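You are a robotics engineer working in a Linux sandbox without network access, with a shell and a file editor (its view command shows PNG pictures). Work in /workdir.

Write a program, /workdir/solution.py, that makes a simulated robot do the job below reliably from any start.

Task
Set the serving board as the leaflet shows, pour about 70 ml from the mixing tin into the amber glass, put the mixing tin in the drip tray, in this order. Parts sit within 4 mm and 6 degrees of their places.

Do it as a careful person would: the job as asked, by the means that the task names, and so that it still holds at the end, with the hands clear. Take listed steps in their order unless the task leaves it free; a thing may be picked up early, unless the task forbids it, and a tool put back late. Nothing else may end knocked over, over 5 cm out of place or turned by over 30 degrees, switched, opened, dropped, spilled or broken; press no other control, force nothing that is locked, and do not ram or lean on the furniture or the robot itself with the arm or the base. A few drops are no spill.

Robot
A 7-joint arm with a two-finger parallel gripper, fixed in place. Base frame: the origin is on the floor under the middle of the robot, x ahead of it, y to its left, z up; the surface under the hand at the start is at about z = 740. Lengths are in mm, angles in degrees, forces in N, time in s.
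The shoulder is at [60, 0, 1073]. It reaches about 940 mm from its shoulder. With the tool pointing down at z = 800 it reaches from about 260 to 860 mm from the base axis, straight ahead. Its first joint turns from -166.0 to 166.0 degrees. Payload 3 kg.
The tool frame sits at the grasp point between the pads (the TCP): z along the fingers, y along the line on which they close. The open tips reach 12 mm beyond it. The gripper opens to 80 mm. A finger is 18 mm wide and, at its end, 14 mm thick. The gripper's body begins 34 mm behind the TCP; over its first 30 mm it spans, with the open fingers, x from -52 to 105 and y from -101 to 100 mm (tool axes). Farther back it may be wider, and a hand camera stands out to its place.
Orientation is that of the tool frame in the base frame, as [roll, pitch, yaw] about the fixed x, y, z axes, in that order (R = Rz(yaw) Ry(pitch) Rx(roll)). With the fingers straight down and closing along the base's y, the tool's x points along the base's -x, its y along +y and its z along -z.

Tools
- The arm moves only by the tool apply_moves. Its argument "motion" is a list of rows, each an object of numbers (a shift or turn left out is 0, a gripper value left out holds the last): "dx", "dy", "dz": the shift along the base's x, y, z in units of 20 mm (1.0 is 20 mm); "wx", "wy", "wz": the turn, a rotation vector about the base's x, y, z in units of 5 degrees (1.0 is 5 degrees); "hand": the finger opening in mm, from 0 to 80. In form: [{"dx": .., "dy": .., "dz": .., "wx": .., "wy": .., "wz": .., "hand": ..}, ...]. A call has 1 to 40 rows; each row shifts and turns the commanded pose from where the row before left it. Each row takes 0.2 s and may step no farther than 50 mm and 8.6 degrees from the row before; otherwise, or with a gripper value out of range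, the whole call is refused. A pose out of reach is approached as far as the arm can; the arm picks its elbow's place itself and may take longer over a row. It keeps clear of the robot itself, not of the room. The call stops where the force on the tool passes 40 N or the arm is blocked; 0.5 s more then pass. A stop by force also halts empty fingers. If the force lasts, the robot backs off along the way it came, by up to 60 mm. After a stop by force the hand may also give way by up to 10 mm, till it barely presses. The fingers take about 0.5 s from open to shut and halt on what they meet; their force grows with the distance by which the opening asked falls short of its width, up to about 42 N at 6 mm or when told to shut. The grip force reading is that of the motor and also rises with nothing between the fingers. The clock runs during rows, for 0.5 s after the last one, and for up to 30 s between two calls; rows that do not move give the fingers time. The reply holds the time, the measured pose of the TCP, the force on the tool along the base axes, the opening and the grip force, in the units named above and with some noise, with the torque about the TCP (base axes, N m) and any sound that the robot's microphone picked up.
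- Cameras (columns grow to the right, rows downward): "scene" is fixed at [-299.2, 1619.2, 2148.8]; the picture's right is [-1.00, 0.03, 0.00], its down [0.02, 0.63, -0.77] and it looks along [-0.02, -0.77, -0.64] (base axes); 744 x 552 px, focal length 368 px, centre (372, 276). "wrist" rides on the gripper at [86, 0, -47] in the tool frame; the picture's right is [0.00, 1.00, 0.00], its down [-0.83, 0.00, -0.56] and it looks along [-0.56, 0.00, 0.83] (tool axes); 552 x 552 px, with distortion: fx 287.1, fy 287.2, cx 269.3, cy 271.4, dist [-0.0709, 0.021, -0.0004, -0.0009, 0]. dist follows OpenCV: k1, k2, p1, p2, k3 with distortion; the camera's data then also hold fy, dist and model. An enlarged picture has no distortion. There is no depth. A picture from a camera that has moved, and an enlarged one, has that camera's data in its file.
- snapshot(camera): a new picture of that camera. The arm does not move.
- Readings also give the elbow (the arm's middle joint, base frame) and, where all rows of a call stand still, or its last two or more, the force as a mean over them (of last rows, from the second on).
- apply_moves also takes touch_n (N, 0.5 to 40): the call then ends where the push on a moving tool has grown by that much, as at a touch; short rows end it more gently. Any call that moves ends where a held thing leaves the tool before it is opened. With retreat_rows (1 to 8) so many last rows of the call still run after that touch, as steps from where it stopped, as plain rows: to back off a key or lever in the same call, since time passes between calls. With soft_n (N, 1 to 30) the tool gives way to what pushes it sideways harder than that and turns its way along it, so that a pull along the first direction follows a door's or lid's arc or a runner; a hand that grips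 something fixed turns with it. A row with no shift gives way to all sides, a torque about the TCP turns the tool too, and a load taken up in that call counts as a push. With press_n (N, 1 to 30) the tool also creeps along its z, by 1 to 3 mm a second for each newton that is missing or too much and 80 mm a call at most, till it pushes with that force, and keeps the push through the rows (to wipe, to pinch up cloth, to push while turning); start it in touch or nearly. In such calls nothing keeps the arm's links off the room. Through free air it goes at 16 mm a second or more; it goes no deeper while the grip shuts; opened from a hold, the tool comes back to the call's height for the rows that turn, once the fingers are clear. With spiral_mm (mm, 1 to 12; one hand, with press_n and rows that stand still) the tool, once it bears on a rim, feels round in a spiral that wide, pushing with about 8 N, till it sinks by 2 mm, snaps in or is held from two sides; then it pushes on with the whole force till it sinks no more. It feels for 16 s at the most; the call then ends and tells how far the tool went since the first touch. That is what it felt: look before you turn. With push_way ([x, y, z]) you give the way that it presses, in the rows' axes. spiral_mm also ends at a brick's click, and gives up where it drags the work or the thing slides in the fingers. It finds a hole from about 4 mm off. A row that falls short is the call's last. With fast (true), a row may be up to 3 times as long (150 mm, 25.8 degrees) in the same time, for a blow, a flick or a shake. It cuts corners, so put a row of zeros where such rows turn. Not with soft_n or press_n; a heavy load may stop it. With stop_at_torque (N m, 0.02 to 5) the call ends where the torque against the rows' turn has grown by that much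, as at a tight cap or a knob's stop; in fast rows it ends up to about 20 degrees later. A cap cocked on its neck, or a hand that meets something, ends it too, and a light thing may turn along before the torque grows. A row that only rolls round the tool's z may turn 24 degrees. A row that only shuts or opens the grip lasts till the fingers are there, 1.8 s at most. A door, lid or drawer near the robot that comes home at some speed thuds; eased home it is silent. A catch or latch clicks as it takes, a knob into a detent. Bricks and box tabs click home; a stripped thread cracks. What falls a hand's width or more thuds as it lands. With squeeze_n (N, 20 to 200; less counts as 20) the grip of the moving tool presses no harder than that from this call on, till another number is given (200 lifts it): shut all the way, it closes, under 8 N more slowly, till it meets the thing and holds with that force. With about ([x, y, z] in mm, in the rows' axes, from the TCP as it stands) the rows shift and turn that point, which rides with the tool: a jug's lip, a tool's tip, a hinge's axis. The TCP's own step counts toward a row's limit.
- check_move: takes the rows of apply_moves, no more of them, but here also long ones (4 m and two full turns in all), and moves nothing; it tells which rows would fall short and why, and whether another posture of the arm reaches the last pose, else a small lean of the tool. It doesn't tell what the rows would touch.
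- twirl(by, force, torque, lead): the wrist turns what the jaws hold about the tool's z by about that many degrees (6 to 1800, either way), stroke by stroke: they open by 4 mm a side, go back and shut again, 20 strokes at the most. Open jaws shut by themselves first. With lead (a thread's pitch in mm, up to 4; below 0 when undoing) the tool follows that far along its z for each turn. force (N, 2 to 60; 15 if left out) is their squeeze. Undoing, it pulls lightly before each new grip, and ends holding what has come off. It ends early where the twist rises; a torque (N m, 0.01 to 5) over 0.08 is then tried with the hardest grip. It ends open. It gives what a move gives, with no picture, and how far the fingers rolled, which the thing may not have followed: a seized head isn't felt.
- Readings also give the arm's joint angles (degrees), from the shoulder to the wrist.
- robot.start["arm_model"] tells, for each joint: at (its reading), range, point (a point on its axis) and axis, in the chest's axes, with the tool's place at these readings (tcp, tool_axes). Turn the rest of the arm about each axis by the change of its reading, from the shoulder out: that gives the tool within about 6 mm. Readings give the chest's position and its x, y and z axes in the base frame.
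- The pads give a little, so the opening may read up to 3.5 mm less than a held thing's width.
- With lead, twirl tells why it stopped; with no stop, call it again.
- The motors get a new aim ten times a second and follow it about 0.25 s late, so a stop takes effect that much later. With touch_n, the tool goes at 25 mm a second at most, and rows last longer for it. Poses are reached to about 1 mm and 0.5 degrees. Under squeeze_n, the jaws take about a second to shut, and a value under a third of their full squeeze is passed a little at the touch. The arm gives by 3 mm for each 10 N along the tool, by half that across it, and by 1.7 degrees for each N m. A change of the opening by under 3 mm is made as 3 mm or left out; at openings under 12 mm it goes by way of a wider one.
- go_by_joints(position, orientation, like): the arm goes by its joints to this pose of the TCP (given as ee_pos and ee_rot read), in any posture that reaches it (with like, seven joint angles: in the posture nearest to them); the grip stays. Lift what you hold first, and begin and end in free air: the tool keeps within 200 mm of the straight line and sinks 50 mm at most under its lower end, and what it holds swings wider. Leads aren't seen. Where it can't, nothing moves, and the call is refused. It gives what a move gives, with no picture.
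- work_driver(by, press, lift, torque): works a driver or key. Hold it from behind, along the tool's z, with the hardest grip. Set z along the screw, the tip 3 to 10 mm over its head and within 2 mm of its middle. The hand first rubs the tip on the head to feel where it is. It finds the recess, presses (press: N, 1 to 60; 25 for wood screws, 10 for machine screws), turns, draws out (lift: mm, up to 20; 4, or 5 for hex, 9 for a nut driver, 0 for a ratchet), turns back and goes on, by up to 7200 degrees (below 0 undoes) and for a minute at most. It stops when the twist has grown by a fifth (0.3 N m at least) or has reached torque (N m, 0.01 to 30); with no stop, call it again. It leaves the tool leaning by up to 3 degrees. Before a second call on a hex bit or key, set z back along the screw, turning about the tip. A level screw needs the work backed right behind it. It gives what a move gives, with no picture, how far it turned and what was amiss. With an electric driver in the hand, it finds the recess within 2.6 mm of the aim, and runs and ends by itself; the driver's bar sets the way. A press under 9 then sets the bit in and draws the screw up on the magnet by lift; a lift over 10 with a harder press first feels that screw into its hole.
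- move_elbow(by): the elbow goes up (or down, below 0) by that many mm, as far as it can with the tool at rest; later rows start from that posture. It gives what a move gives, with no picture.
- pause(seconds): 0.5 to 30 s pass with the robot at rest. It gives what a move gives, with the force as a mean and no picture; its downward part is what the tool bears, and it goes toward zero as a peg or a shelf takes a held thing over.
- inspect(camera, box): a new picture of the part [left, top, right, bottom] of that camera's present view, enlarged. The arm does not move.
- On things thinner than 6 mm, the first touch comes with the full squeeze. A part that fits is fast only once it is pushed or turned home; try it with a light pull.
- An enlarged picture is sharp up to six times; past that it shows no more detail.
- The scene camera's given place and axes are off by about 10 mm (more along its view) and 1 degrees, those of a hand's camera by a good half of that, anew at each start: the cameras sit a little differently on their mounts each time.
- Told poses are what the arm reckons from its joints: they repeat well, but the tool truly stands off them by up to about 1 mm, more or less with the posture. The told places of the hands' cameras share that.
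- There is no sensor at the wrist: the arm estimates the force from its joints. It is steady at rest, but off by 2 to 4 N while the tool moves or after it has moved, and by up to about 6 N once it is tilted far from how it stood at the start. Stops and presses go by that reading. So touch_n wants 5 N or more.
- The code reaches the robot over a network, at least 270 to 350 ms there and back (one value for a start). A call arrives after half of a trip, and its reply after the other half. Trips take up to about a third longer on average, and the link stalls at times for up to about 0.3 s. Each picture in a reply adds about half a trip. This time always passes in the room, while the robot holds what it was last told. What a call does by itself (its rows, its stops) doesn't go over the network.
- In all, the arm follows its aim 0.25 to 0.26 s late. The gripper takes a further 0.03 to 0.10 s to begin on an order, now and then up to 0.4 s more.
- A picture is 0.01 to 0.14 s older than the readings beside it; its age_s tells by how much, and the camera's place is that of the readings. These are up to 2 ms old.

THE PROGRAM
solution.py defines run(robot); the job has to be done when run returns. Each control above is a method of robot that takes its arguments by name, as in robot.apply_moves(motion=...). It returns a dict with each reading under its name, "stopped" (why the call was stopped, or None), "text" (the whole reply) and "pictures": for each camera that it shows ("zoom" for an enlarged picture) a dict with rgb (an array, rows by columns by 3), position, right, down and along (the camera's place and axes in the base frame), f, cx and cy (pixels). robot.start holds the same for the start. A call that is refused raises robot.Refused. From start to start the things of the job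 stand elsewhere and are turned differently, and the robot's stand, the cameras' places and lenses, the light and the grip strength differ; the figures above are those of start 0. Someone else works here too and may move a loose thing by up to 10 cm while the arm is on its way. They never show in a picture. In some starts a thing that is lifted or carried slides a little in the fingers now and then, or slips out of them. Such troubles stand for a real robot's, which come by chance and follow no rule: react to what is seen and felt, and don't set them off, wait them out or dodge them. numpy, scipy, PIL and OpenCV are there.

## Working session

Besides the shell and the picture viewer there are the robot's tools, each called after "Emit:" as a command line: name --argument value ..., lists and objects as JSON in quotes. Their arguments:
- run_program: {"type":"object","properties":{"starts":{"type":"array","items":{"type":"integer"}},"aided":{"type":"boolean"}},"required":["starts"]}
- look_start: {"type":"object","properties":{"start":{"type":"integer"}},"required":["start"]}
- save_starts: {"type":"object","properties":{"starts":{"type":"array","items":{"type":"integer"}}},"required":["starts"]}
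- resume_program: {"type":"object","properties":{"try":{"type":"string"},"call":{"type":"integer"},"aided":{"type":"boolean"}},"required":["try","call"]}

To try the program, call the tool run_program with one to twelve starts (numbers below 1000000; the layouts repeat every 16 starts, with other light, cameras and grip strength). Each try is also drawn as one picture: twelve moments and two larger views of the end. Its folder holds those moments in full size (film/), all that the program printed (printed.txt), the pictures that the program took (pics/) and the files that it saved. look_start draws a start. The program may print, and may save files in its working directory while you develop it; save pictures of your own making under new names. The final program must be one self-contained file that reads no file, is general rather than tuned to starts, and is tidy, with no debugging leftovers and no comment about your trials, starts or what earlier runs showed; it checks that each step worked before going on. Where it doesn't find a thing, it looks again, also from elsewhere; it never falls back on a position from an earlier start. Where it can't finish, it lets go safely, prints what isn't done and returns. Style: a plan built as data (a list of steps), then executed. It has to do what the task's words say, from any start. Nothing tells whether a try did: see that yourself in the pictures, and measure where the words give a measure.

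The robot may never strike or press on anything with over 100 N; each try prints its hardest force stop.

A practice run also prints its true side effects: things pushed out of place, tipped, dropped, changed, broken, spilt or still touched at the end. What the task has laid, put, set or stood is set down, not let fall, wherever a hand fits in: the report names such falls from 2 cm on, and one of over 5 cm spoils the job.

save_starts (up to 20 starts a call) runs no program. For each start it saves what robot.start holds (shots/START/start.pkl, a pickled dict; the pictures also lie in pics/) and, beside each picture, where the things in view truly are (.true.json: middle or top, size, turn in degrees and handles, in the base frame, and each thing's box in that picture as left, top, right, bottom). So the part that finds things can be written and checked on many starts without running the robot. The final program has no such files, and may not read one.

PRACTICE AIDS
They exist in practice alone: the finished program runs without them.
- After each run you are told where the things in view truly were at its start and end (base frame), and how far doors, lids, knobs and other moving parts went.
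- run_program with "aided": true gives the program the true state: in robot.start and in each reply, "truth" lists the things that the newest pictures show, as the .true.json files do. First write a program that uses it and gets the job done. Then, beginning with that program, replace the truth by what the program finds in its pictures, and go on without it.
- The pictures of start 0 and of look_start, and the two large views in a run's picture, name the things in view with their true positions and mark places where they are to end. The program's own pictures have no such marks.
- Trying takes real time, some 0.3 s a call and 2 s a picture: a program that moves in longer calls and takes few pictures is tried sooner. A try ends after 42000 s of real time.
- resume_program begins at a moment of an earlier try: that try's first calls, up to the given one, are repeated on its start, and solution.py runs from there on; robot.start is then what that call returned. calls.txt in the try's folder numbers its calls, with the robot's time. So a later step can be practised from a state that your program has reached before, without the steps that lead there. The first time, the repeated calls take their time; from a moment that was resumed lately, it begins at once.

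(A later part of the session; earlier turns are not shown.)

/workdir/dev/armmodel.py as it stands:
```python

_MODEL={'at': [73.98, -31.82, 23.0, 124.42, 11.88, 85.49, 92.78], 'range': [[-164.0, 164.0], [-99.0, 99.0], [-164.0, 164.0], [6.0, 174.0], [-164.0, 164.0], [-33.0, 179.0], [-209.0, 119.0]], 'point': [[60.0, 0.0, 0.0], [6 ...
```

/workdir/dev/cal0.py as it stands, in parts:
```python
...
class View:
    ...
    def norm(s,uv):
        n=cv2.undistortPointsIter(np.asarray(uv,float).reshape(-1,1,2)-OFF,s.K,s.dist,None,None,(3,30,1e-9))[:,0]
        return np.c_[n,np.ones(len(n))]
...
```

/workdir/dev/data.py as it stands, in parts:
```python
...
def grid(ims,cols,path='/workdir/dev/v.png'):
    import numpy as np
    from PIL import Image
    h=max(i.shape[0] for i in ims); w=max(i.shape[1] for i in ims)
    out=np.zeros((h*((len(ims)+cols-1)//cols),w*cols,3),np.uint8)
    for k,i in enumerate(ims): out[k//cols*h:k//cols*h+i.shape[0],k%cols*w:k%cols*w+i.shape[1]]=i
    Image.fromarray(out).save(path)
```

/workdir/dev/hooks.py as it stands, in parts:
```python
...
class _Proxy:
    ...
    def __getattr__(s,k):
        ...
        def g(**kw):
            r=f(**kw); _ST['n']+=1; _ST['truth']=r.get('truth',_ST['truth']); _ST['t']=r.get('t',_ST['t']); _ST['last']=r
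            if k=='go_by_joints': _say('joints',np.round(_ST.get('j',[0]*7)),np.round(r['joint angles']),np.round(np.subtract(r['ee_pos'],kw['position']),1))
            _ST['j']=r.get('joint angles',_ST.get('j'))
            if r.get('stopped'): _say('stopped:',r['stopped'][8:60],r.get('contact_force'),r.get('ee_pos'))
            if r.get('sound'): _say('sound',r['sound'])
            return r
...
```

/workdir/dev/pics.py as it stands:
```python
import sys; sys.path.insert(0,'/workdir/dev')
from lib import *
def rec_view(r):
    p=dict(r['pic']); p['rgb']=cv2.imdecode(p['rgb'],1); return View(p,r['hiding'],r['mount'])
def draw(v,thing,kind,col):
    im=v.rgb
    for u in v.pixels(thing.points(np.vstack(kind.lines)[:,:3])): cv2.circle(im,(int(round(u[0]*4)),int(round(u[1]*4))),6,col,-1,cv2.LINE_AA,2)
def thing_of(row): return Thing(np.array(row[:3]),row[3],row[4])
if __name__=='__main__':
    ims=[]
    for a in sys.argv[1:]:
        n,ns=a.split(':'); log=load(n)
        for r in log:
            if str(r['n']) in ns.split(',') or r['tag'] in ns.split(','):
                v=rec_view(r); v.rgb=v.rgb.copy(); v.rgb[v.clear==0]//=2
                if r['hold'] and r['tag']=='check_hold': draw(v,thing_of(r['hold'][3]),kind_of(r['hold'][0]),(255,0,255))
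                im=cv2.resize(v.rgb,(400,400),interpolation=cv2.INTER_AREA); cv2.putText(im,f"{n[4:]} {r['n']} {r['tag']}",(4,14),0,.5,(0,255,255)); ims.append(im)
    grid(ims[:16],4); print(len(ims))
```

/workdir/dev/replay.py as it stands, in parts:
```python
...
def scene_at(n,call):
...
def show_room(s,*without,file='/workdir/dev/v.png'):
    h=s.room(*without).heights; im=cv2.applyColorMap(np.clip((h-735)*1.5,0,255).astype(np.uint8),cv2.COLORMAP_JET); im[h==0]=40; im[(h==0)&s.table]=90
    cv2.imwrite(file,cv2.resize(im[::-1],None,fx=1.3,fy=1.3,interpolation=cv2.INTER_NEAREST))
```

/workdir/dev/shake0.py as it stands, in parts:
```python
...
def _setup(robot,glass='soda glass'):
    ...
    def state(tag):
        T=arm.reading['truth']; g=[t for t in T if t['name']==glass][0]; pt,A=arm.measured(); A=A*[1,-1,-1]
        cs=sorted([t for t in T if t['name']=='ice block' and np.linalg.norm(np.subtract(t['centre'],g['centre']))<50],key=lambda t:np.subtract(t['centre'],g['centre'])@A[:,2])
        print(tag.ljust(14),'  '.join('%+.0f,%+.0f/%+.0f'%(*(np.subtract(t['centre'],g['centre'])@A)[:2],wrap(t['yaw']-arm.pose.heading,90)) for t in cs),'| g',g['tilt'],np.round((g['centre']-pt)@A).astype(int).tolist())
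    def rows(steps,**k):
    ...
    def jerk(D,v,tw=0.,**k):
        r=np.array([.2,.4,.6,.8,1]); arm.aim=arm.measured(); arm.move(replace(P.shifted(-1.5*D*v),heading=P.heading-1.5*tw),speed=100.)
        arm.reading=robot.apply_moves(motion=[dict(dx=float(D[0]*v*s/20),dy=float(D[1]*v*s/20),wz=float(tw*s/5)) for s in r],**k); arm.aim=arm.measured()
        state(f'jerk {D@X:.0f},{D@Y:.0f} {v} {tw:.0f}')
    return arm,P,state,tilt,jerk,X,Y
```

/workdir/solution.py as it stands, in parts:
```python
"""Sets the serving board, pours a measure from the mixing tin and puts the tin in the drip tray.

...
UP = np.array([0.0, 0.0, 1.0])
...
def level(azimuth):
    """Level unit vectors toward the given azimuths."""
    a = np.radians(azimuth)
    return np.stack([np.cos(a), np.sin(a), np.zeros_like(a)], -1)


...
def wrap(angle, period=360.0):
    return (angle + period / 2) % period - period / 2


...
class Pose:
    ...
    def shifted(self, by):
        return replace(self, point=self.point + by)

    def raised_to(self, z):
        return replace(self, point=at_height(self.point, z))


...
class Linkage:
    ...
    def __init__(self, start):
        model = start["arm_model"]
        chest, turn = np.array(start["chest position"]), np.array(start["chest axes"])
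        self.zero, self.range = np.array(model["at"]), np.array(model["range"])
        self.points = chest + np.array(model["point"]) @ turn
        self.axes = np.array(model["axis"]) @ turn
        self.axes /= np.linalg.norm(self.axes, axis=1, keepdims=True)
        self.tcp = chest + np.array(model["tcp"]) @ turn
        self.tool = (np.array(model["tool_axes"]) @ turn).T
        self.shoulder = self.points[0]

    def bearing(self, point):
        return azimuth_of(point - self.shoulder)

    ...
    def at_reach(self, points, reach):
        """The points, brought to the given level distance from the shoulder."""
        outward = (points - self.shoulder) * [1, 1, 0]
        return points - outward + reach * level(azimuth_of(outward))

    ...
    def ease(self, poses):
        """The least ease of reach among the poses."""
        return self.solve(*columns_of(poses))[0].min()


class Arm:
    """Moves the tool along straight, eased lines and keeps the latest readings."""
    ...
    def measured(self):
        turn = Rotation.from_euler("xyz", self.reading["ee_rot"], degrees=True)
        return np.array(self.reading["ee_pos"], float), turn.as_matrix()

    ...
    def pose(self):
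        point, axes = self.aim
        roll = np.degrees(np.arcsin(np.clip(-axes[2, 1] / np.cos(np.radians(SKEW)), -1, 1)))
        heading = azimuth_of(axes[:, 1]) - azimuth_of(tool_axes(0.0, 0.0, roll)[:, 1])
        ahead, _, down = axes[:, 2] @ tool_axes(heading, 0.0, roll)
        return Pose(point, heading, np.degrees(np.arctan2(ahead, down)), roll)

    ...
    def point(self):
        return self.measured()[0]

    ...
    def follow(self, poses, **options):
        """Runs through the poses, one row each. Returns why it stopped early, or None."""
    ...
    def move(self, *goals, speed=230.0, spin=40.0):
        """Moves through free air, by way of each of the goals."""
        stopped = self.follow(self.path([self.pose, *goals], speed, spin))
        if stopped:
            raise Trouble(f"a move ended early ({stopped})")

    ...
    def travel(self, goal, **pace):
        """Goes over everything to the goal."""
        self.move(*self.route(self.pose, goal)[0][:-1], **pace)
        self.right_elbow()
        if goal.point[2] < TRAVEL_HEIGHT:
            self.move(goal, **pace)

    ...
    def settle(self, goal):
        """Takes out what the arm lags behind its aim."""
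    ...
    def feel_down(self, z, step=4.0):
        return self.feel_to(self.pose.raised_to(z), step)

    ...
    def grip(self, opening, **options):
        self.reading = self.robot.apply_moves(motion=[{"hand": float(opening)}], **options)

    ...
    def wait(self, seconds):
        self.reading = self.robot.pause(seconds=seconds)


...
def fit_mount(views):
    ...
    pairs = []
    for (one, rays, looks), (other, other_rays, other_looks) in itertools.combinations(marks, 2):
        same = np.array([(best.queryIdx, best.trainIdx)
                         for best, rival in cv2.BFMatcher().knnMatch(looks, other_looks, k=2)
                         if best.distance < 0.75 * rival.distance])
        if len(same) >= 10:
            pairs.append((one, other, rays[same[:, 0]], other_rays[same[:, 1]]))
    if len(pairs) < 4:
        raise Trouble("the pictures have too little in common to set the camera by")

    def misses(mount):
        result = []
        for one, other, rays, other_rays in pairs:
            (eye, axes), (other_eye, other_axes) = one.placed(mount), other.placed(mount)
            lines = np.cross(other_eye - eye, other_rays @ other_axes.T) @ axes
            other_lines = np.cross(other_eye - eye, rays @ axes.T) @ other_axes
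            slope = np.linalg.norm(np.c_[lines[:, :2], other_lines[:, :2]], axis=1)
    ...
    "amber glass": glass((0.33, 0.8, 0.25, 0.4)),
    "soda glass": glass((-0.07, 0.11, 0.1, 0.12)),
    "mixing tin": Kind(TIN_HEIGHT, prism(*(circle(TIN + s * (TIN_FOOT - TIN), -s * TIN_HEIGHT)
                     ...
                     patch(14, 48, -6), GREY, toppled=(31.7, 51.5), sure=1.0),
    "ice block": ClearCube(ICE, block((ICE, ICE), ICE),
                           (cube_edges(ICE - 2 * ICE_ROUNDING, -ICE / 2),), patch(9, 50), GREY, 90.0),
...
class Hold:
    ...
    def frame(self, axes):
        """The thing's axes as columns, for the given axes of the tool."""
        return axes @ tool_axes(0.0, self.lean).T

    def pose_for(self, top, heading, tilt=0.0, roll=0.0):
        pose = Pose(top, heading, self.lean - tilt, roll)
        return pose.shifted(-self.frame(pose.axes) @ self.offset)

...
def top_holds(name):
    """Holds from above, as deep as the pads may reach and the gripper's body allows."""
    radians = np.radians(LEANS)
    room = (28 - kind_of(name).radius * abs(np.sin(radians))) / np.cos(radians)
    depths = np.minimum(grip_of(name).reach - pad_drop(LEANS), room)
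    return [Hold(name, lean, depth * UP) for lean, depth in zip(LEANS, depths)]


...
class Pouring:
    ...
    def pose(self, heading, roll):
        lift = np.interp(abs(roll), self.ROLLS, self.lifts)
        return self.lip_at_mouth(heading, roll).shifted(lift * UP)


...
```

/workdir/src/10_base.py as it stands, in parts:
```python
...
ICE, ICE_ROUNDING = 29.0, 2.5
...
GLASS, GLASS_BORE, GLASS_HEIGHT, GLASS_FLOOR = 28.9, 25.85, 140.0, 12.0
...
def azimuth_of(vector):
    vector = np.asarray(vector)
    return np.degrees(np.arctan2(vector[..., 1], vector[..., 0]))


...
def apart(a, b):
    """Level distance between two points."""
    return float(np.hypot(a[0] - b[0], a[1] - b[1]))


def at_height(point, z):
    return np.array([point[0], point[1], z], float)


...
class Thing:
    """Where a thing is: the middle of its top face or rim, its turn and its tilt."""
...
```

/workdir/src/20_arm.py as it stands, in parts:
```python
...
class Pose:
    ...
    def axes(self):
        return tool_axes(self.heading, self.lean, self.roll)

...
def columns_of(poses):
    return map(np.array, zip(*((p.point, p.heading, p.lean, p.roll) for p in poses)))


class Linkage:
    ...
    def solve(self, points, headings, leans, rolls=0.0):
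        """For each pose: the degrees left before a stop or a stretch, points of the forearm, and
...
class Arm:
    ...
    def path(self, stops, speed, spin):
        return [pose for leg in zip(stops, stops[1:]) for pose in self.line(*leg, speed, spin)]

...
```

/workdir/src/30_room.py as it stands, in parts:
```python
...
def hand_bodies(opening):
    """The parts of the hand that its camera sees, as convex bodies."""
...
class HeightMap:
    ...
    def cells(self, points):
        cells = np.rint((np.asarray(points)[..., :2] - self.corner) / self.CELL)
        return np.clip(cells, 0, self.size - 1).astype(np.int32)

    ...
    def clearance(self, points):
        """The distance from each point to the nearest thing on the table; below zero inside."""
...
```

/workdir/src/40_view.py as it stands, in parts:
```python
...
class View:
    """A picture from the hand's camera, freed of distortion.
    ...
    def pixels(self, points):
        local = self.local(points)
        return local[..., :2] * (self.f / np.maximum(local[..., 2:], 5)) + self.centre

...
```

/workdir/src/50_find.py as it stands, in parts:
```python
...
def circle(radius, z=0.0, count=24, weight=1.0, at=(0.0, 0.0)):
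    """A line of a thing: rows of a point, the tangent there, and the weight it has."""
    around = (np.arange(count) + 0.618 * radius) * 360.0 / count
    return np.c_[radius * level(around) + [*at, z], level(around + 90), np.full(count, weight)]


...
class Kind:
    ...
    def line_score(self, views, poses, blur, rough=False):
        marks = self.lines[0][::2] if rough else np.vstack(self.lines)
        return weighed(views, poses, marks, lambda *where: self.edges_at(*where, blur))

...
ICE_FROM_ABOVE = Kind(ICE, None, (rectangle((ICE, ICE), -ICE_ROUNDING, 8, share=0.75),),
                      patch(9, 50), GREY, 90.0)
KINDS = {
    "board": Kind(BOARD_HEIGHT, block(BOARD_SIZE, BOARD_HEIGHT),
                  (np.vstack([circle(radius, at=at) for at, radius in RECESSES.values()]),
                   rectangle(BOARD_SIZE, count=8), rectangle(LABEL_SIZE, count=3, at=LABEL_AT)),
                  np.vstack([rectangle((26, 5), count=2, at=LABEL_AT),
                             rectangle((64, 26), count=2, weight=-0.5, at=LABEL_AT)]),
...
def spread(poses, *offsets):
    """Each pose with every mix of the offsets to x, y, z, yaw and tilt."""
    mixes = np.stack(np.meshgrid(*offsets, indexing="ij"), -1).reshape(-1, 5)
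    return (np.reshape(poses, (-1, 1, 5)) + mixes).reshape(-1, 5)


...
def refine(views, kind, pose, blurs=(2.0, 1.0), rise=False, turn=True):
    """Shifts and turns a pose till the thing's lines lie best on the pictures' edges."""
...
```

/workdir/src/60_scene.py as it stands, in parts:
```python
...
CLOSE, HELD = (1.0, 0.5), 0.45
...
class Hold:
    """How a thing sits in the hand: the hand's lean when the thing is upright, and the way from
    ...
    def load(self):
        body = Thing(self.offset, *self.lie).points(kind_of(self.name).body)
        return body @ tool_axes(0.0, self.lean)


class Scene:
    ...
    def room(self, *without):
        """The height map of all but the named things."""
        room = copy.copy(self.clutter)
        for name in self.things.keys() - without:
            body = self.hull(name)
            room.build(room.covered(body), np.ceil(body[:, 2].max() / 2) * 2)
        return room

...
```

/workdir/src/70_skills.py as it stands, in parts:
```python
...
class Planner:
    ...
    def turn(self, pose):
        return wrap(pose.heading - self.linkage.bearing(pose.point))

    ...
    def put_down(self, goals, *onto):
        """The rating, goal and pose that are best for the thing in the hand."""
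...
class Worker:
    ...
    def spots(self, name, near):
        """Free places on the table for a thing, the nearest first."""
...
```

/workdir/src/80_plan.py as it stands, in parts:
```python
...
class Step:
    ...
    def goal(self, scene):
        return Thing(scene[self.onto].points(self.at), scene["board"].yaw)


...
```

View /workdir/dev/v.png

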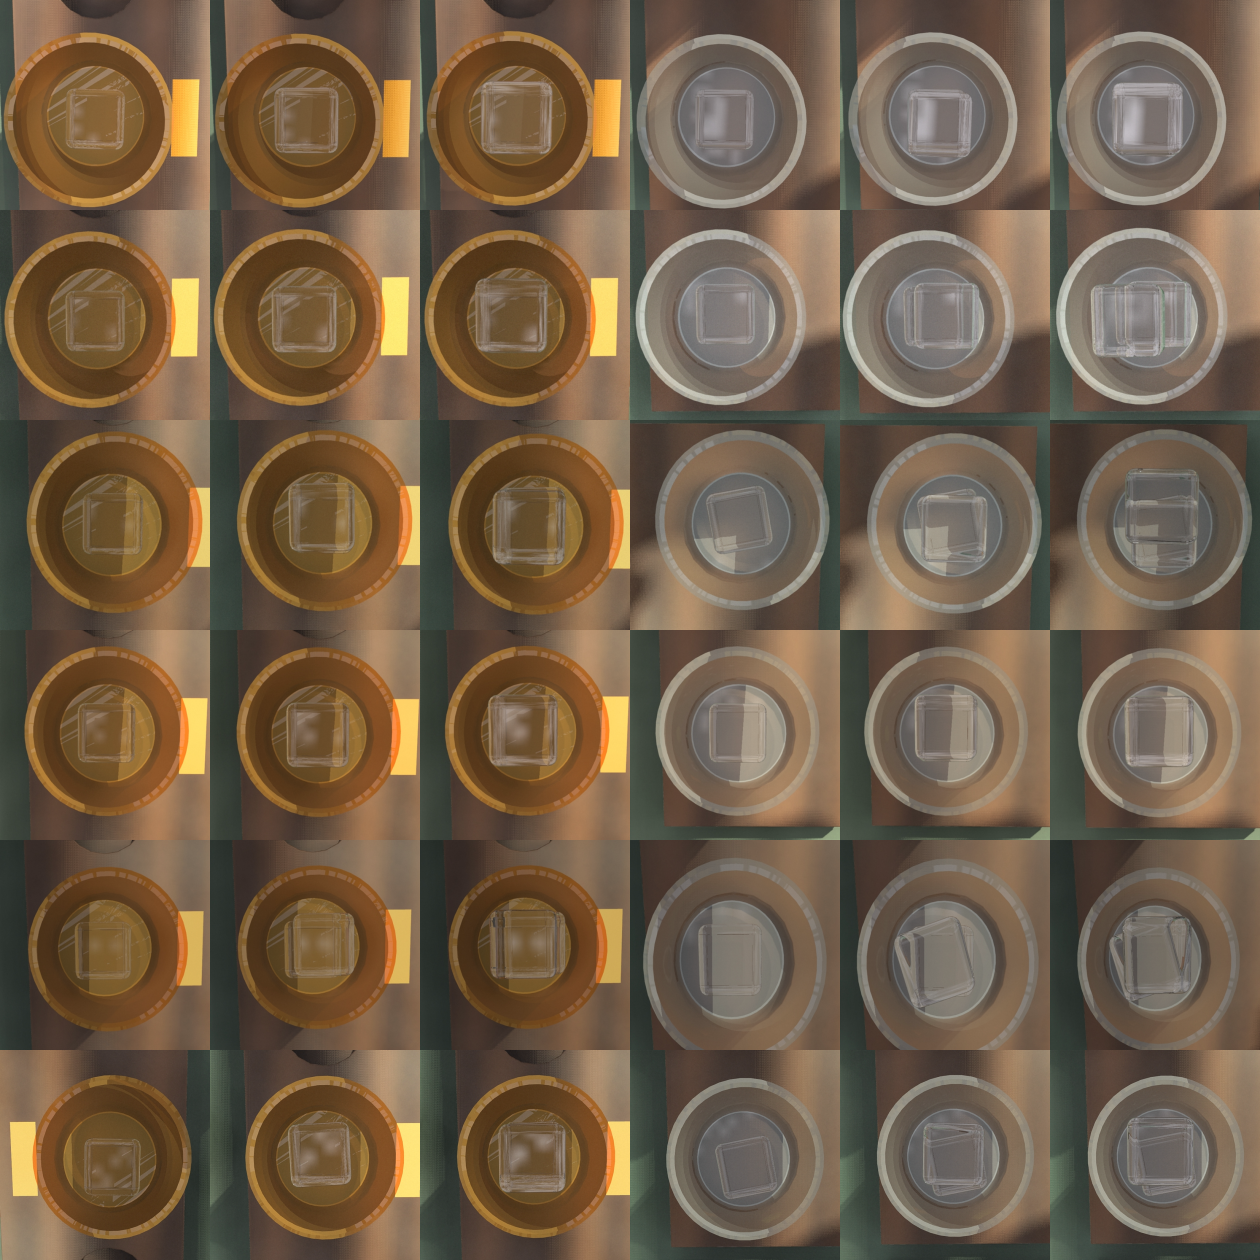

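```bash
cd /workdir; grep -n " ice \[" runs/017_start3/printed.txt | tail -1 | cut -c1-60; cat > dev/rock0.py <<'E'

import traceback as _tb, pickle as _pk
_PICS=[]
def run(robot):
    try: _go(robot)
    except Exception: print(_tb.format_exc()[-500:])
    _pk.dump(_PICS,open('pics.pkl','wb'))
def _setup(robot,glass='soda glass',lean=30.):
    class R:
        start=dict({'chest position':[0,0,1073.],'chest axes':np.eye(3),'ee_pos':[0,0,0],'ee_rot':[0,0,0]},arm_model=_MODEL); Refused=robot.Refused
        def __getattr__(s,k): return getattr(robot,k)
    arm=Arm(R()); arm.wait(0.5); arm.aim=arm.measured(); T=robot.snapshot(camera='wrist')['truth']; K=arm.linkage
    g=[t for t in T if t['name']==glass][0]; b=[t for t in T if t['name']=='serving board'][0]
    G=np.array(g['centre']); hold=[h for h in top_holds(glass) if h.lean==lean][0]
    p=max((hold.pose_for(G+70*UP,b['yaw']+90*k) for k in (1,3)),key=lambda p:K.ease([p,p.raised_to(1050)]))
    arm.grip(78); arm.travel(p.shifted(40*UP)); assert not arm.feel_down(p.point[2]); arm.settle(p); arm.grip(0); arm.move(p.raised_to(1060),speed=100.)
    P=Pose(K.at_reach(arm.pose.point,560.),K.bearing(p.point)+90*np.sign(wrap(p.heading-K.bearing(p.point))),lean); print('ease',K.ease([replace(P,lean=lean+d) for d in (-35,0,35)]))
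    arm.move(P,speed=100.)
    def state(tag,pic=False):
        r=robot.inspect(camera='wrist',box=[126,230,426,530]) if pic else arm.reading
        T=r['truth']; g=[t for t in T if t['name']==glass][0]; pt,A=arm.measured(); A=hold.frame(A)
        if pic: _PICS.append(dict(pic=r['pictures']['zoom'],truth=T,reading={k:arm.reading[k] for k in('ee_pos','ee_rot','opening')},hold=(hold.name,hold.lean,hold.offset)))
        cs=sorted([t for t in T if t['name']=='ice block' and np.linalg.norm(np.subtract(t['centre'],g['centre']))<50],key=lambda t:np.subtract(t['centre'],g['centre'])@A[:,2])
        print(tag.ljust(14),'  '.join('%+.0f,%+.0f/%+.0f'%(*(np.subtract(t['centre'],g['centre'])@A)[:2],wrap(t['yaw']-P.heading,90)) for t in cs),'| g',g['tilt'],np.round((g['centre']-pt)@A).astype(int).tolist())
    X,Y=level(P.heading),level(P.heading+90)
    def rock(a,n,rows,**k):
        arm.aim=arm.measured(); t=np.arange(1,2*n*rows+1)/rows*np.pi
        s=arm.follow([replace(P,lean=lean+a*np.sin(x)) for x in t],**k); 
        if s: print(s[:60])
        state(f'rock {a} {n} {rows}',True)
    def jerk(D,v,**k):
        r=np.array([.2,.4,.6,.8,1]); arm.aim=arm.measured(); q=P.shifted(-1.5*D*v); arm.move(q,speed=100.)
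        arm.follow([q.shifted(D*v*s) for s in np.cumsum(r)]); state(f'jerk {D@X:.0f},{D@Y:.0f} {v}',True)
    state('start',True)
    return arm,P,state,rock,jerk,X,Y
E
cat > /tmp/go.py <<'E'
def _go(robot):
    arm,P,state,rock,jerk,X,Y=_setup(robot)
    for _ in range(3): rock(25,1,10)
    for _ in range(3): rock(25,1,5,fast=True)
    for _ in range(3): rock(25,2,4,fast=True)
    for v in (36,36,38,40): jerk(-X,v)
    jerk(X,36); jerk(Y,36); jerk(-Y,36)
E
cat src/*.py dev/armmodel.py dev/rock0.py /tmp/go.py > solution.py; python -m py_compile solution.py
```

```text
76:   [438|245] ice [([0.8, 4.9, -15.0], 17, 0), ([0.0, 1.4,
```

Emit:
resume_program --try "017_start3" --call 245 --aided true

```text
start 3: the program ran to its end; ended at 542 s after 52 calls; force stops 0; side effects: serve clear is still touched; picture: runs/027_start3/film.png
truly, at the start (base frame, mm): serving board middle [349.0, 604.0, 752.0], turned -44.0 degrees; amber glass middle [336.0, 462.0, 810.0], turned -72.0 degrees; soda glass middle [301.0, 833.0, 810.0], turned -91.0 degrees; ice block middle [93.0, 694.0, 758.0], turned -39.0 degrees; ice block middle [140.0, 656.0, 758.0], turned -39.0 degrees; ice block middle [131.0, 741.0, 758.0], turned -39.0 degrees; ice block middle [178.0, 703.0, 758.0], turned -39.0 degrees; ice block middle [168.0, 787.0, 758.0], turned -39.0 degrees; ice block middle [215.0, 750.0, 758.0], turned -39.0 degrees; cone strainer middle [211.0, 588.0, 762.0], turned 72.0 degrees; garnish lime middle [542.0, 471.0, 752.0], turned -154.0 degrees; mixing tin middle [461.0, 785.0, 803.0], turned -14.0 degrees; serve drips top [565.0, 628.0, 744.0], turned -66.0 degrees
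truly, at the end (base frame, mm): serving board middle [349.0, 605.0, 752.0], turned -44.0 degrees; amber glass middle [371.0, 597.0, 822.0], turned -158.0 degrees; soda glass middle [231.0, 476.0, 1005.0], turned 144.0 degrees; ice block middle [373.0, 597.0, 836.0], turned -44.0 degrees; ice block middle [228.0, 478.0, 991.0], turned 160.0 degrees; ice block middle [228.0, 478.0, 962.0], turned -110.0 degrees; ice block middle [228.0, 478.0, 1020.0], turned 69.0 degrees; cone strainer middle [211.0, 588.0, 762.0], turned 72.0 degrees; garnish lime middle [542.0, 471.0, 752.0], turned -154.0 degrees; mixing tin middle [461.0, 785.0, 803.0], turned -14.0 degrees; serve drips top [565.0, 628.0, 744.0], turned -66.0 degrees; strainer rest middle [417.0, 417.0, 760.0], turned -45.0 degrees; ice tray middle [154.0, 722.0, 744.0], turned -39.0 degrees
ease 32.90863743642059
start          +1,-1/+1  +5,-0/+17  +0,-3/+1 | g 0 [0, 0, -54]
rock 25 1 10   +8,+0/-0  +8,+2/+15  +8,+1/+2 | g 0 [-1, 0, -55]
rock 25 1 10   +7,+0/-2  +8,+2/+6  +8,-0/-1 | g 0 [0, 0, -54]
rock 25 1 10   +8,+1/-0  +8,+1/+2  +8,+1/+1 | g 0 [0, 0, -55]
rock 25 1 5    +7,+0/+1  +7,+0/+2  +7,+1/+2 | g 0 [0, 0, -54]
rock 25 1 5    +8,-0/-0  +8,+1/+1  +8,+1/+1 | g 0 [-1, 0, -54]
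rock 25 1 5    +8,-0/+1  +8,-0/+1  +9,-0/+1 | g 0 [-1, 0, -54]
rock 25 2 4    +7,+0/+4  +7,+0/+4  +8,+1/+5 | g 0 [0, 1, -55]
rock 25 2 4    +8,-0/+2  +8,+1/+4  +8,+1/+4 | g 0 [-1, 0, -55]
rock 25 2 4    +7,+1/+1  +7,+1/-0  +8,+1/-0 | g 0 [0, 0, -54]
jerk -1,-0 36  +1,+0/+1  +1,+0/-0  +1,+0/-0 | g 0 [-1, 0, -55]
jerk -1,-0 36  -3,+1/+1  -3,+1/+1  -4,+1/+1 | g 0 [0, 0, -55]
jerk -1,-0 38  -8,+0/+1  -9,+0/-0  -9,+0/-0 | g 0 [0, 0, -54]
jerk -1,-0 40  -8,+0/-0  -9,+0/-0  -9,+0/-0 | g 0 [0, 0, -54]
jerk 1,0 36    -3,-0/-0  -3,-0/-0  -4,+0/-0 | g 0 [0, 0, -54]
jerk 0,1 36    -3,+3/+1  -3,+3/-0  -3,+3/-0 | g 0 [0, 0, -55]
jerk -0,-1 36  -3,+1/-0  -3,+1/-0  -4,+1/-1 | g 1 [0, 0, -55]
```

```bash
cd /workdir
cat > dev/inhand.py <<'E'
import sys,glob,pickle; sys.path.insert(0,'dev')
from pics import *
mount=load('017_start3')[-1]['mount']; ims=[]
for r in pickle.load(open('runs/027_start3/pics.pkl','rb')):
    A=Rotation.from_euler('xyz',r['reading']['ee_rot'],degrees=True).as_matrix(); pt=np.array(r['reading']['ee_pos']); hold=Hold(*r['hold']); F=hold.frame(A)
    v=View(r['pic'],[pt+b@A.T for b in hand_bodies(r['reading']['opening'])],mount)
    g0=Thing(pt+F@hold.offset,azimuth_of(F[:,0])); g=refine([v],KINDS['soda glass'],g0.row,CLOSE)
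    T=r['truth']; tg=[t for t in T if t['name']=='soda glass'][0]; tc=max([t for t in T if t['name']=='ice block' and apart(t['centre'],tg['centre'])<25 and t['centre'][2]>900],key=lambda t:t['centre'][2])
    aside=np.arange(-9,9.1,.5); goal=Thing(g.top+(GLASS_FLOOR+3*ICE-GLASS_HEIGHT)*UP,g0.yaw); out=''
    for K in (ICE_FROM_ABOVE,KINDS['ice block']):
        P=spread(goal.row,aside,aside,0,np.arange(-45,45,3.),0); S=K.line_score([v],P,0.4)
        f=refine([v],K,P[S.argmax()],(0.4,))
        far=(np.hypot(*(P[:,:2]-f.top[:2]).T)>2.5)|(abs(wrap(P[:,3]-f.yaw,90))>7)
        d=(f.top-g.top)@F; td=np.subtract(tc['centre'],tg['centre'])@F
        out+=' | %.2f %.2f'%(S.max(),S[far].max())+f' err {(d-td)[:2]} yaw {wrap(f.yaw-tc["yaw"],90):.1f}'
    print((g.top-g0.top)@F,td[:2],out)
    v.rgb=v.rgb.copy(); ims.append(cv2.resize(v.rgb,(420,420),interpolation=cv2.INTER_AREA))
grid([ims[i] for i in (0,1,3,10,11,12)],3)
E
python dev/inhand.py
```

```text
[-1.1  0.1  0. ] [ 0.1 -3.2]  | 0.72 0.62 err [0.5 0.9] yaw -0.5 | 0.49 0.41 err [-0.   0.8] yaw -1.1
[-1.5  0.2 -0. ] [8.1 0.9]  | 0.65 0.49 err [ 0.2 -0.1] yaw -1.5 | 0.51 0.38 err [-1.3 -0.7] yaw 3.5
[-1.5 -0.   0. ] [ 7.7 -0.4]  | 0.66 0.51 err [0.6 0.7] yaw -2.1 | 0.58 0.39 err [0.2 0.7] yaw 0.9
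[-1.4  0.2  0. ] [8.2 0.8]  | 0.63 0.51 err [ 0.  -0.2] yaw 1.2 | 0.58 0.49 err [-0.1 -0.2] yaw -0.6
[-1.1 -0.1 -0. ] [7.2 0.5]  | 0.66 0.49 err [0.7 0.1] yaw 1.0 | 0.55 0.43 err [0.5 0.2] yaw 1.0
[-2.2  0.3 -0. ] [8.2 0.8]  | 0.65 0.51 err [ 0.2 -0.4] yaw -0.5 | 0.65 0.50 err [ 0.1 -0.3] yaw -1.2
[-1.7  0.2  0. ] [ 8.6 -0.1]  | 0.59 0.45 err [-0.6  0.6] yaw 1.3 | 0.55 0.45 err [-0.7  0.6] yaw -0.4
[-1.5  0.1 -0. ] [8.2 0.8]  | 0.63 0.52 err [-0.   0.3] yaw -0.1 | 0.57 0.43 err [-0.3 -0.2] yaw 4.0
[-1.5  0.1  0. ] [8.3 0.9]  | 0.59 0.57 err [ 0.6 -0.2] yaw -3.0 | 0.50 0.42 err [ 0.8 -0.7] yaw 1.1
[-1.6  0.1 -0. ] [8.2 0.9]  | 0.65 0.50 err [ 0.1 -0.3] yaw -0.3 | 0.53 0.49 err [ 0.3 -0.2] yaw -0.7
[-1.4 -0.5  0. ] [1.  0.3]  | 0.71 0.65 err [-0.1  0.6] yaw 0.9 | 0.57 0.51 err [-0.6  0.4] yaw -1.0
[-0.9 -0.3 -0. ] [-3.5  0.9]  | 0.71 0.65 err [ 0.9 -0. ] yaw -0.9 | 0.62 0.40 err [ 0.  -0.1] yaw -0.2
[-1.5 -0.1 -0. ] [-8.6  0.2]  | 0.76 0.67 err [1.3 0.2] yaw 0.8 | 0.53 0.53 err [ 2.1 -0. ] yaw 0.1
[-1.7 -0.8 -0. ] [-8.6  0.1]  | 0.81 0.70 err [1.2 0.5] yaw 0.4 | 0.53 0.44 err [1.2 0.3] yaw -1.9
[-1.5  0.1  0. ] [-4.3  0.5]  | 0.67 0.64 err [ 2.5 -0.7] yaw 1.6 | 0.51 0.51 err [ 1.6 -0.6] yaw 0.7
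[-1.5 -0.1 -0. ] [-3.2  3.1]  | 0.77 0.64 err [-0.2  0. ] yaw 0.1 | 0.65 0.57 err [0.  0.1] yaw 1.8
[-1.5  0.1 -0. ] [-3.5  0.7]  | 0.72 0.56 err [1.  0.2] yaw 4.0 | 0.51 0.43 err [ 1.  -0.3] yaw -0.7
```

View /workdir/dev/v.png

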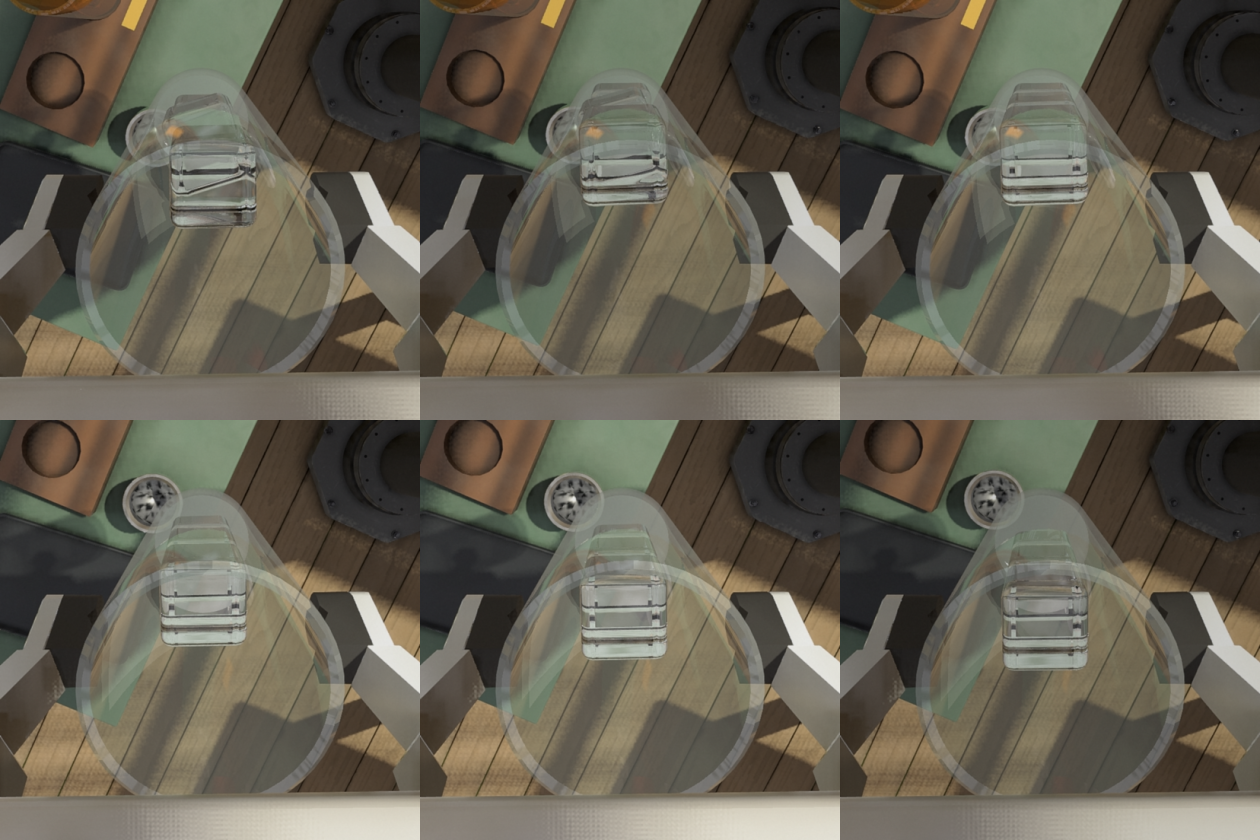

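```bash
cd /workdir; grep -v "examine\|confirm\|release\| ice \|joints" runs/017_start7/printed.txt | tail -42 | cut -c1-190
```

```text
   [95|41] hold True [ 0.   0.  17.6] 20.0 op 57.7 22.0 top [ 259.6  541.6 1053.5]  err [ 0.6 -0.4  0.5] yaw -33 tilt 1
   [104|46] stopped: in row 13: the force on the tool changed by as much  [-0.6, -1.7, 1.7] [258.5, 541.9, 875.1]
Done: the soda glass in the end recess.
   [109|51] take amber glass [ 0.   0.  18.6] lean 10 turn 115 lie (0.0, 0.0)
   [128|63] hold True [ 0.   0.  18.6] 10.0 op 58.1 22.2 top [358.5 641.  924.7]  err [ 0.5  1.  -0.3] yaw 25 tilt 0
   [133|67] hold True [ 0.   0.  18.6] 10.0 op 58.1 22.5 top [ 329.   470.4 1052.2]  err [0.  1.4 0.2] yaw 24 tilt 0
   [142|72] stopped: in row 14: the force on the tool changed by as much  [-0.8, -0.2, 1.6] [329.0, 470.9, 873.7]
Done: the amber glass in the middle recess.
Done: a stack of 1 in the amber glass.
Done: a stack of 2 in the amber glass.
Done: a stack of 3 in the amber glass.
Done: a stack of 1 in the soda glass.
Done: a stack of 2 in the soda glass.
Done: a stack of 3 in the soda glass.
   [414|245] take lime [-0.  -0.  -4.9] lean 20 turn -162 lie (0.0, 0.0)
   [438|263] pinch 50.7 1.9
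   [440|265] hold True [-0.  -0.  -4.9] 20.0 op 50.7 1.5 top [403.3 525.3 811.3]  err [ 0.3 -0.7 -0.4] yaw 34 tilt 0
   [449|269] hold True [-0.  -0.  -4.9] 20.0 op 50.7 1.6 top [381.2 415.8 938.7]  err [-0.8 -0.2 -0. ] yaw 34 tilt 0
Done: the lime in the small recess.
   [464|279] take strainer [-0.  -0.  -1.9] lean 32 turn -133 lie (0.0, 0.0)
   [484|291] hold True [-0.  -0.  -1.9] -20.0 op 58.5 22.3 top [606.3 403.7 820.4]  err [ 0.1 -0.8 -0.6] yaw 24 tilt 52
   [493|296] hold True [-0.  -0.  -1.9] -20.0 op 58.5 22.4 top [ 330.8  470.1 1067.2]  err [ 0.8  0.1 -0.3] yaw 15 tilt 0
   [501|300] stopped: in row 14: the force on the tool changed by as much  [-1.0, 0.0, 0.3] [330.4, 469.9, 908.8]
Done: the strainer on the amber glass.
   [509|305] take mixing tin [ 4.  0. 55.] lean 70 turn -45 lie (0.0, 0.0)
   [534|321] hold True [ 4.  0. 55.] 70.0 op 51.8 21.9 top [494.6 305.  908.6]  err [ 0.6  1.  -0.9] yaw 32 tilt 0
   [536|323] hold True [ 4.  0. 55.] 70.0 op 51.8 22.0 top [494.5 304.8 909.1]  err [0.5 0.8 0.6] yaw 32 tilt 0
   [536|324] volume 103.7
   [536|324] tip turn -30 -1 68.2 82.8
   [551|328] hold True [ 4.  0. 55.] 70.0 op 51.8 22.0 top [335.9 448.7 945.1]  err [-0.7  2.   0.1] yaw 7 tilt 63
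   [565|332] hold True [ 4.  0. 55.] 70.0 op 51.8 21.8 top [ 339.9  434.5 1035.9]  err [-0.1  1.5  0.4] yaw 32 tilt 0
   [565|333] volume 31.9
Poured 72 ml.
Done: 70 ml in the amber glass.
   [583|336] stopped: in row 14: the arm was blocked (forearm on something [2.1, -2.6, -2.3] [504.5, 293.3, 850.5]
Trouble with the mixing tin in the drip tray: a move ended early (stopped in row 14: the arm was blocked (forearm on something outside); the commanded pose is now the measured one).
   [599|341] stopped: in row 16: the force on the tool changed by as much  [1.9, -3.6, -1.8] [503.1, 293.4, 810.2]
   [604|343] take mixing tin [ 0.   0.  18.6] lean 10 turn 180 lie (0.0, 0.0)
   [622|356] hold True [ 0.   0.  18.6] 10.0 op 54.8 21.6 top [503.2 288.5 910. ]  err [ 0.2 -0.5  0.5] yaw -28 tilt 0
   [632|360] hold True [ 0.   0.  18.6] 10.0 op 54.8 22.2 top [ 596.3  419.1 1028.4]  err [ 1.3  0.1 -0.1] yaw -29 tilt 0
   [640|364] stopped: in row 14: the force on the tool changed by as much  [-0.6, -2.6, 1.4] [596.3, 419.3, 849.6]
Done: the mixing tin in the drip tray.
```

```bash
cd /workdir; grep -h "Trouble\|Poured\|survey" runs/017_start*/printed.txt | cut -c1-260
```

```text
   [45|23] survey mount [ 5.8 -4.5  5.5  0.3  0.  -0.5] {'board': 1.32, 'driay': 1.25, 'iceay': 1.19, 'limme': 1.25, 'strst': 1.24, 'mixin': 1.15, 'ambss': 1.07, 'sodss': 1.0, 'strer': 0.85, 'ice 0': 0.64, 'ice 1': 0.6, 'ice 2': 0.59, 'ice 3': 0.59, 'ice 4': 0
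Trouble with ice block 3 into the amber glass: the ice block 5 is not where it was.
   [297|157] survey mount [ 5.8 -4.5  5.5  0.3  0.  -0.5] {'board': 0.97, 'driay': 1.23, 'iceay': 1.17, 'sodss': 0.0, 'ambss': 0.0, 'limme': 1.26, 'strst': 1.22, 'mixin': 1.1, 'ice 0': 0.94, 'strer': 0.85, 'ice 1': 0.83, 'ice 2': 0.82, 'ice 3': 0.81}
Poured 72 ml.
   [47|23] survey mount [ 5.6 -2.1  7.5  0.2 -0.1  0.1] {'board': 1.18, 'driay': 1.22, 'iceay': 1.14, 'limme': 1.31, 'strer': 1.22, 'strst': 1.25, 'mixin': 1.13, 'ambss': 1.05, 'sodss': 0.93, 'ice 0': 0.71, 'ice 1': 0.68, 'ice 2': 0.65, 'ice 3': 0.64, 'ice 4':
Trouble with ice block 2 into the soda glass: the ice block 5 is not where it was.
   [373|215] survey mount [ 5.6 -2.1  7.5  0.2 -0.1  0.1] {'board': 0.87, 'driay': 1.21, 'iceay': 1.09, 'sodss': 0.0, 'ambss': 0.0, 'limme': 1.31, 'strer': 1.2, 'strst': 1.24, 'mixin': 1.1, 'ice 0': 0.9, 'ice 1': 0.85}
Poured 73 ml.
Trouble with the mixing tin in the drip tray: the mixing tin stands off its place.
   [690|379] survey mount [ 5.6 -2.1  7.5  0.2 -0.1  0.1] {'board': 0.72, 'driay': 0.92, 'iceay': 1.09, 'sodss': 0.0, 'ambss': 0.0, 'limme': 0.0, 'strer': 0.0, 'strst': 1.28, 'mixin': 1.21}
   [47|23] survey mount [-1.7 -2.  11.7  0.  -0.2 -0.4] {'board': 1.17, 'driay': 1.15, 'iceay': 1.19, 'limme': 1.36, 'strst': 1.3, 'strer': 1.19, 'mixin': 1.19, 'ambss': 1.1, 'sodss': 1.02, 'ice 0': 0.69, 'ice 1': 0.69, 'ice 2': 0.67, 'ice 3': 0.65, 'ice 4': 0
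Trouble with ice block 3 into the soda glass: the ice block 0 has shifted.
Poured 73 ml.
   [48|24] survey mount [ 0.9  2.  -3.5 -0.1 -0.2 -0.4] {'board': 1.23, 'driay': 1.2, 'iceay': 1.16, 'limme': 1.35, 'strer': 1.23, 'mixin': 1.15, 'ambss': 1.12, 'sodss': 1.08, 'strst': 1.05, 'ice 0': 0.72, 'ice 1': 0.68, 'ice 2': 0.65, 'ice 3': 0.64, 'ice 4': 
Poured 73 ml.
   [50|23] survey mount [ -2.6   0.4 -10.3  -0.1   0.5   0.4] {'board': 1.18, 'driay': 1.29, 'iceay': 1.21, 'limme': 1.42, 'strer': 1.29, 'ambss': 1.14, 'mixin': 1.09, 'strst': 1.13, 'sodss': 0.86, 'ice 0': 0.74, 'ice 1': 0.68, 'ice 2': 0.66, 'ice 3': 0.65, 'i
Trouble with the lime in the small recess: a move ended early (stopped in row 1: the held thing left the tool; the commanded pose is now the measured one).
Poured 71 ml.
   [48|24] survey mount [-2.6  3.  -9.9  0.2 -0.2  0.4] {'board': 1.2, 'driay': 1.04, 'iceay': 1.17, 'limme': 1.38, 'mixin': 1.21, 'ambss': 1.08, 'strst': 1.15, 'sodss': 1.06, 'strer': 1.05, 'ice 0': 0.73, 'ice 1': 0.7, 'ice 2': 0.7, 'ice 3': 0.69, 'ice 4': 0.
Poured 72 ml.
Trouble with the mixing tin in the drip tray: a move ended early (stopped in row 14: the arm was blocked (forearm on something outside); the commanded pose is now the measured one).
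```

```bash
cd /workdir; cat > /tmp/a.py <<'E'
import sys; sys.path.insert(0,'/workdir/dev')
from replay import *
w=scene_at('017_start7',333); s=w.scene; K=w.arm.linkage
L=load('017_start7')
for r in L:
    if 300<r['n']<360: print(r['n'],r['tag'],r['reading']['ee_pos'],r['reading']['ee_rot'],np.round(r['reading']['joint angles']),r['reading'].get('elbow'))
w.origin=Thing(np.array([495,304,865.]))
rating,g,pose=w.planner.put_down([w.origin]+w.spots('mixing tin',w.origin.top)[:159]); print(rating,g,pose,w.planner.turn(pose))
e,fore,ang=K.solve(*columns_of([pose])); print(e,fore[0],ang)
print(s.room('mixing tin').clearance(fore[0]))
show_room(s,'mixing tin')
E
python /tmp/a.py; sed -n 333,342p runs/017_start7/calls.txt; ls runs/017_start7/film
```

```text
305 put [284.5, 515.8, 1049.8] [-180.0, -20.2, -45.2] [ 70.   9.   2. 110. -19.  72. -55.] [100.9, 123.1, 1372.9]
308 check_neighbours [463.1, 310.4, 1049.9] [179.9, -69.7, -9.7] [ 63. -10. -11. 146. -97.  57. -47.] [85.7, 16.1, 1398.0]
310 examine [462.1, 310.9, 909.8] [-179.7, -69.9, -10.2] [  62.   11.   -9.  144. -106.   59.  -25.] [139.0, 118.0, 1367.1]
313 take [461.5, 311.8, 889.0] [-179.8, -69.8, -10.2] [  61.   15.   -9.  142. -107.   59.  -23.] [147.0, 134.0, 1358.0]
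321 check_hold [490.6, 305.7, 853.6] [179.9, -69.9, -9.9] [  61.   22.  -11.  138. -111.   57.  -18.] [169.1, 161.9, 1334.0]
323 check_hold [490.6, 305.5, 854.1] [180.0, -70.0, -9.9] [  61.   22.  -11.  138. -111.   57.  -18.] [168.9, 161.8, 1334.9]
324 volume_in_tin [490.6, 305.5, 854.1] [180.0, -70.0, -9.9] [  61.   22.  -11.  138. -111.   57.  -18.] [168.9, 161.8, 1334.9]
328 check_hold [344.1, 400.0, 920.6] [114.6, -20.6, 83.5] [ 70.   7.   0. 145. -99.  60. -97.] [101.0, 115.1, 1376.0]
332 check_hold [336.3, 432.4, 980.9] [179.8, -69.8, 30.1] [  65.   -4.   -1.  149. -130.   43.  -28.] [87.0, 55.0, 1394.3]
333 volume_in_tin [336.3, 432.4, 980.9] [179.8, -69.8, 30.1] [  65.   -4.   -1.  149. -130.   43.  -28.] [87.0, 55.0, 1394.3]
346 check_neighbours [504.0, 289.1, 1049.6] [179.8, -10.1, -146.7] [ 46.   4. -13. 115.   1.  71.  -1.] [145.1, 60.2, 1383.1]
348 examine [504.6, 289.3, 910.4] [179.8, -10.2, -146.6] [ 47.  15. -15. 123.   5.  53.  -4.] [183.9, 104.1, 1357.1]
351 take [503.0, 289.0, 888.2] [179.8, -10.1, -147.1] [ 47.  17. -14. 124.   6.  50.  -4.] [190.9, 111.1, 1351.0]
356 check_hold [503.1, 288.5, 891.4] [179.8, -10.1, -147.1] [ 46.  17. -14. 124.   5.  50.  -4.] [191.1, 109.0, 1352.1]
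358 check_neighbours [596.2, 418.8, 1049.5] [179.9, -9.9, -75.5] [ 46.  28.  -7.  83.  -6.  74. -63.] [220.0, 150.2, 1315.0]
14.99195617610269 Thing(top=array([504.2, 289.4, 865. ]), yaw=50.0, tilt=0.0, score=0.0) Pose(point=array([504. , 293.4, 810. ]), heading=np.float64(-86.9243683227914), lean=70.0, roll=0.0) -120.3728239959973
[46.8] [[ 454.2  458.8  954.1]
 [ 419.7  421.4  995.4]
 [ 385.3  384.  1036.6]
 [ 350.8  346.6 1077.8]
 [ 316.4  309.2 1119. ]
 [ 281.9  271.8 1160.2]
 [ 247.5  234.4 1201.4]] [[ 52.4  52.2  -4.   89.1 -38.9  97.8 -27.6]]
[106.1 112.9 148.3 195.2 200.  200.  200. ]
333 565.7 s inspect
334 578.0 s apply_moves
335 579.2 s apply_moves
336 582.8 s apply_moves
337 584.2 s pause
338 588.0 s apply_moves
339 591.5 s apply_moves
340 595.1 s apply_moves
341 599.2 s apply_moves
342 600.4 s apply_moves
00_0s.png
01_29s.png
02_76s.png
03_99s.png
04_126s.png
05_160s.png
06_217s.png
07_272s.png
08_343s.png
09_429s.png
10_561s.png
11_672s.png
```

```bash
cd /workdir; cat >> /tmp/a.py <<'E'
im=cv2.imread('/workdir/dev/v.png'); room=s.room()
def px(p): c=room.cells(p); return (int(c[0]*1.3),int((room.size-1-c[1])*1.3))
for p in fore[0]: cv2.circle(im,px(p),3,(255,255,255),-1)
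for d in (0,-140,-180,-220,-260): cv2.circle(im,px(pose.point+pose.axes[:,2]*d),int(50*.65) if d else 3,(255,0,255),1)
sv=[rec_view(dict(x,mount=s.mount)) for x in L if x['tag']=='survey' and 'dist' in x['pic']]
for v in sv:
    v.rgb=v.rgb.copy()
    for p in list(fore[0][:2])+[pose.point+pose.axes[:,2]*d for d in (0,-140,-260)]:
        cv2.circle(v.rgb,tuple(v.pixels(at_height(p,740.)[None])[0].astype(int).tolist()),4,(255,0,255),-1)
h=im.shape[0]; a=np.vstack([cv2.resize(v.rgb[...,::-1],(h//2,h//2)) for v in (sv[3],sv[-1])])
cv2.imwrite('/workdir/dev/v.png',np.hstack([im[:len(a)],a]))
print([ (t['name'],t.get('centre'),t.get('size')) for x in L for t in x['truth'] if 'leaf' in t['name'] or 'sheet' in t['name']][:1], {t['name'] for x in L for t in x['truth']})
E
python /tmp/a.py | tail -1
```

```text
[('leaflet', [550.0, 739.0, 873.0], [420.0, 193.0, 265.0])] {'serve drips', 'ice tray', 'label feeder', 'amber glass', 'rosemary tuft', 'garnish lime', 'whiskey stones box', 'bitters box', 'drip tray', 'ice block', 'mixing tin', 'strainer rest', 'serving board', 'cone strainer', 'soda glass', 'leaflet', 'shipping label'}
```

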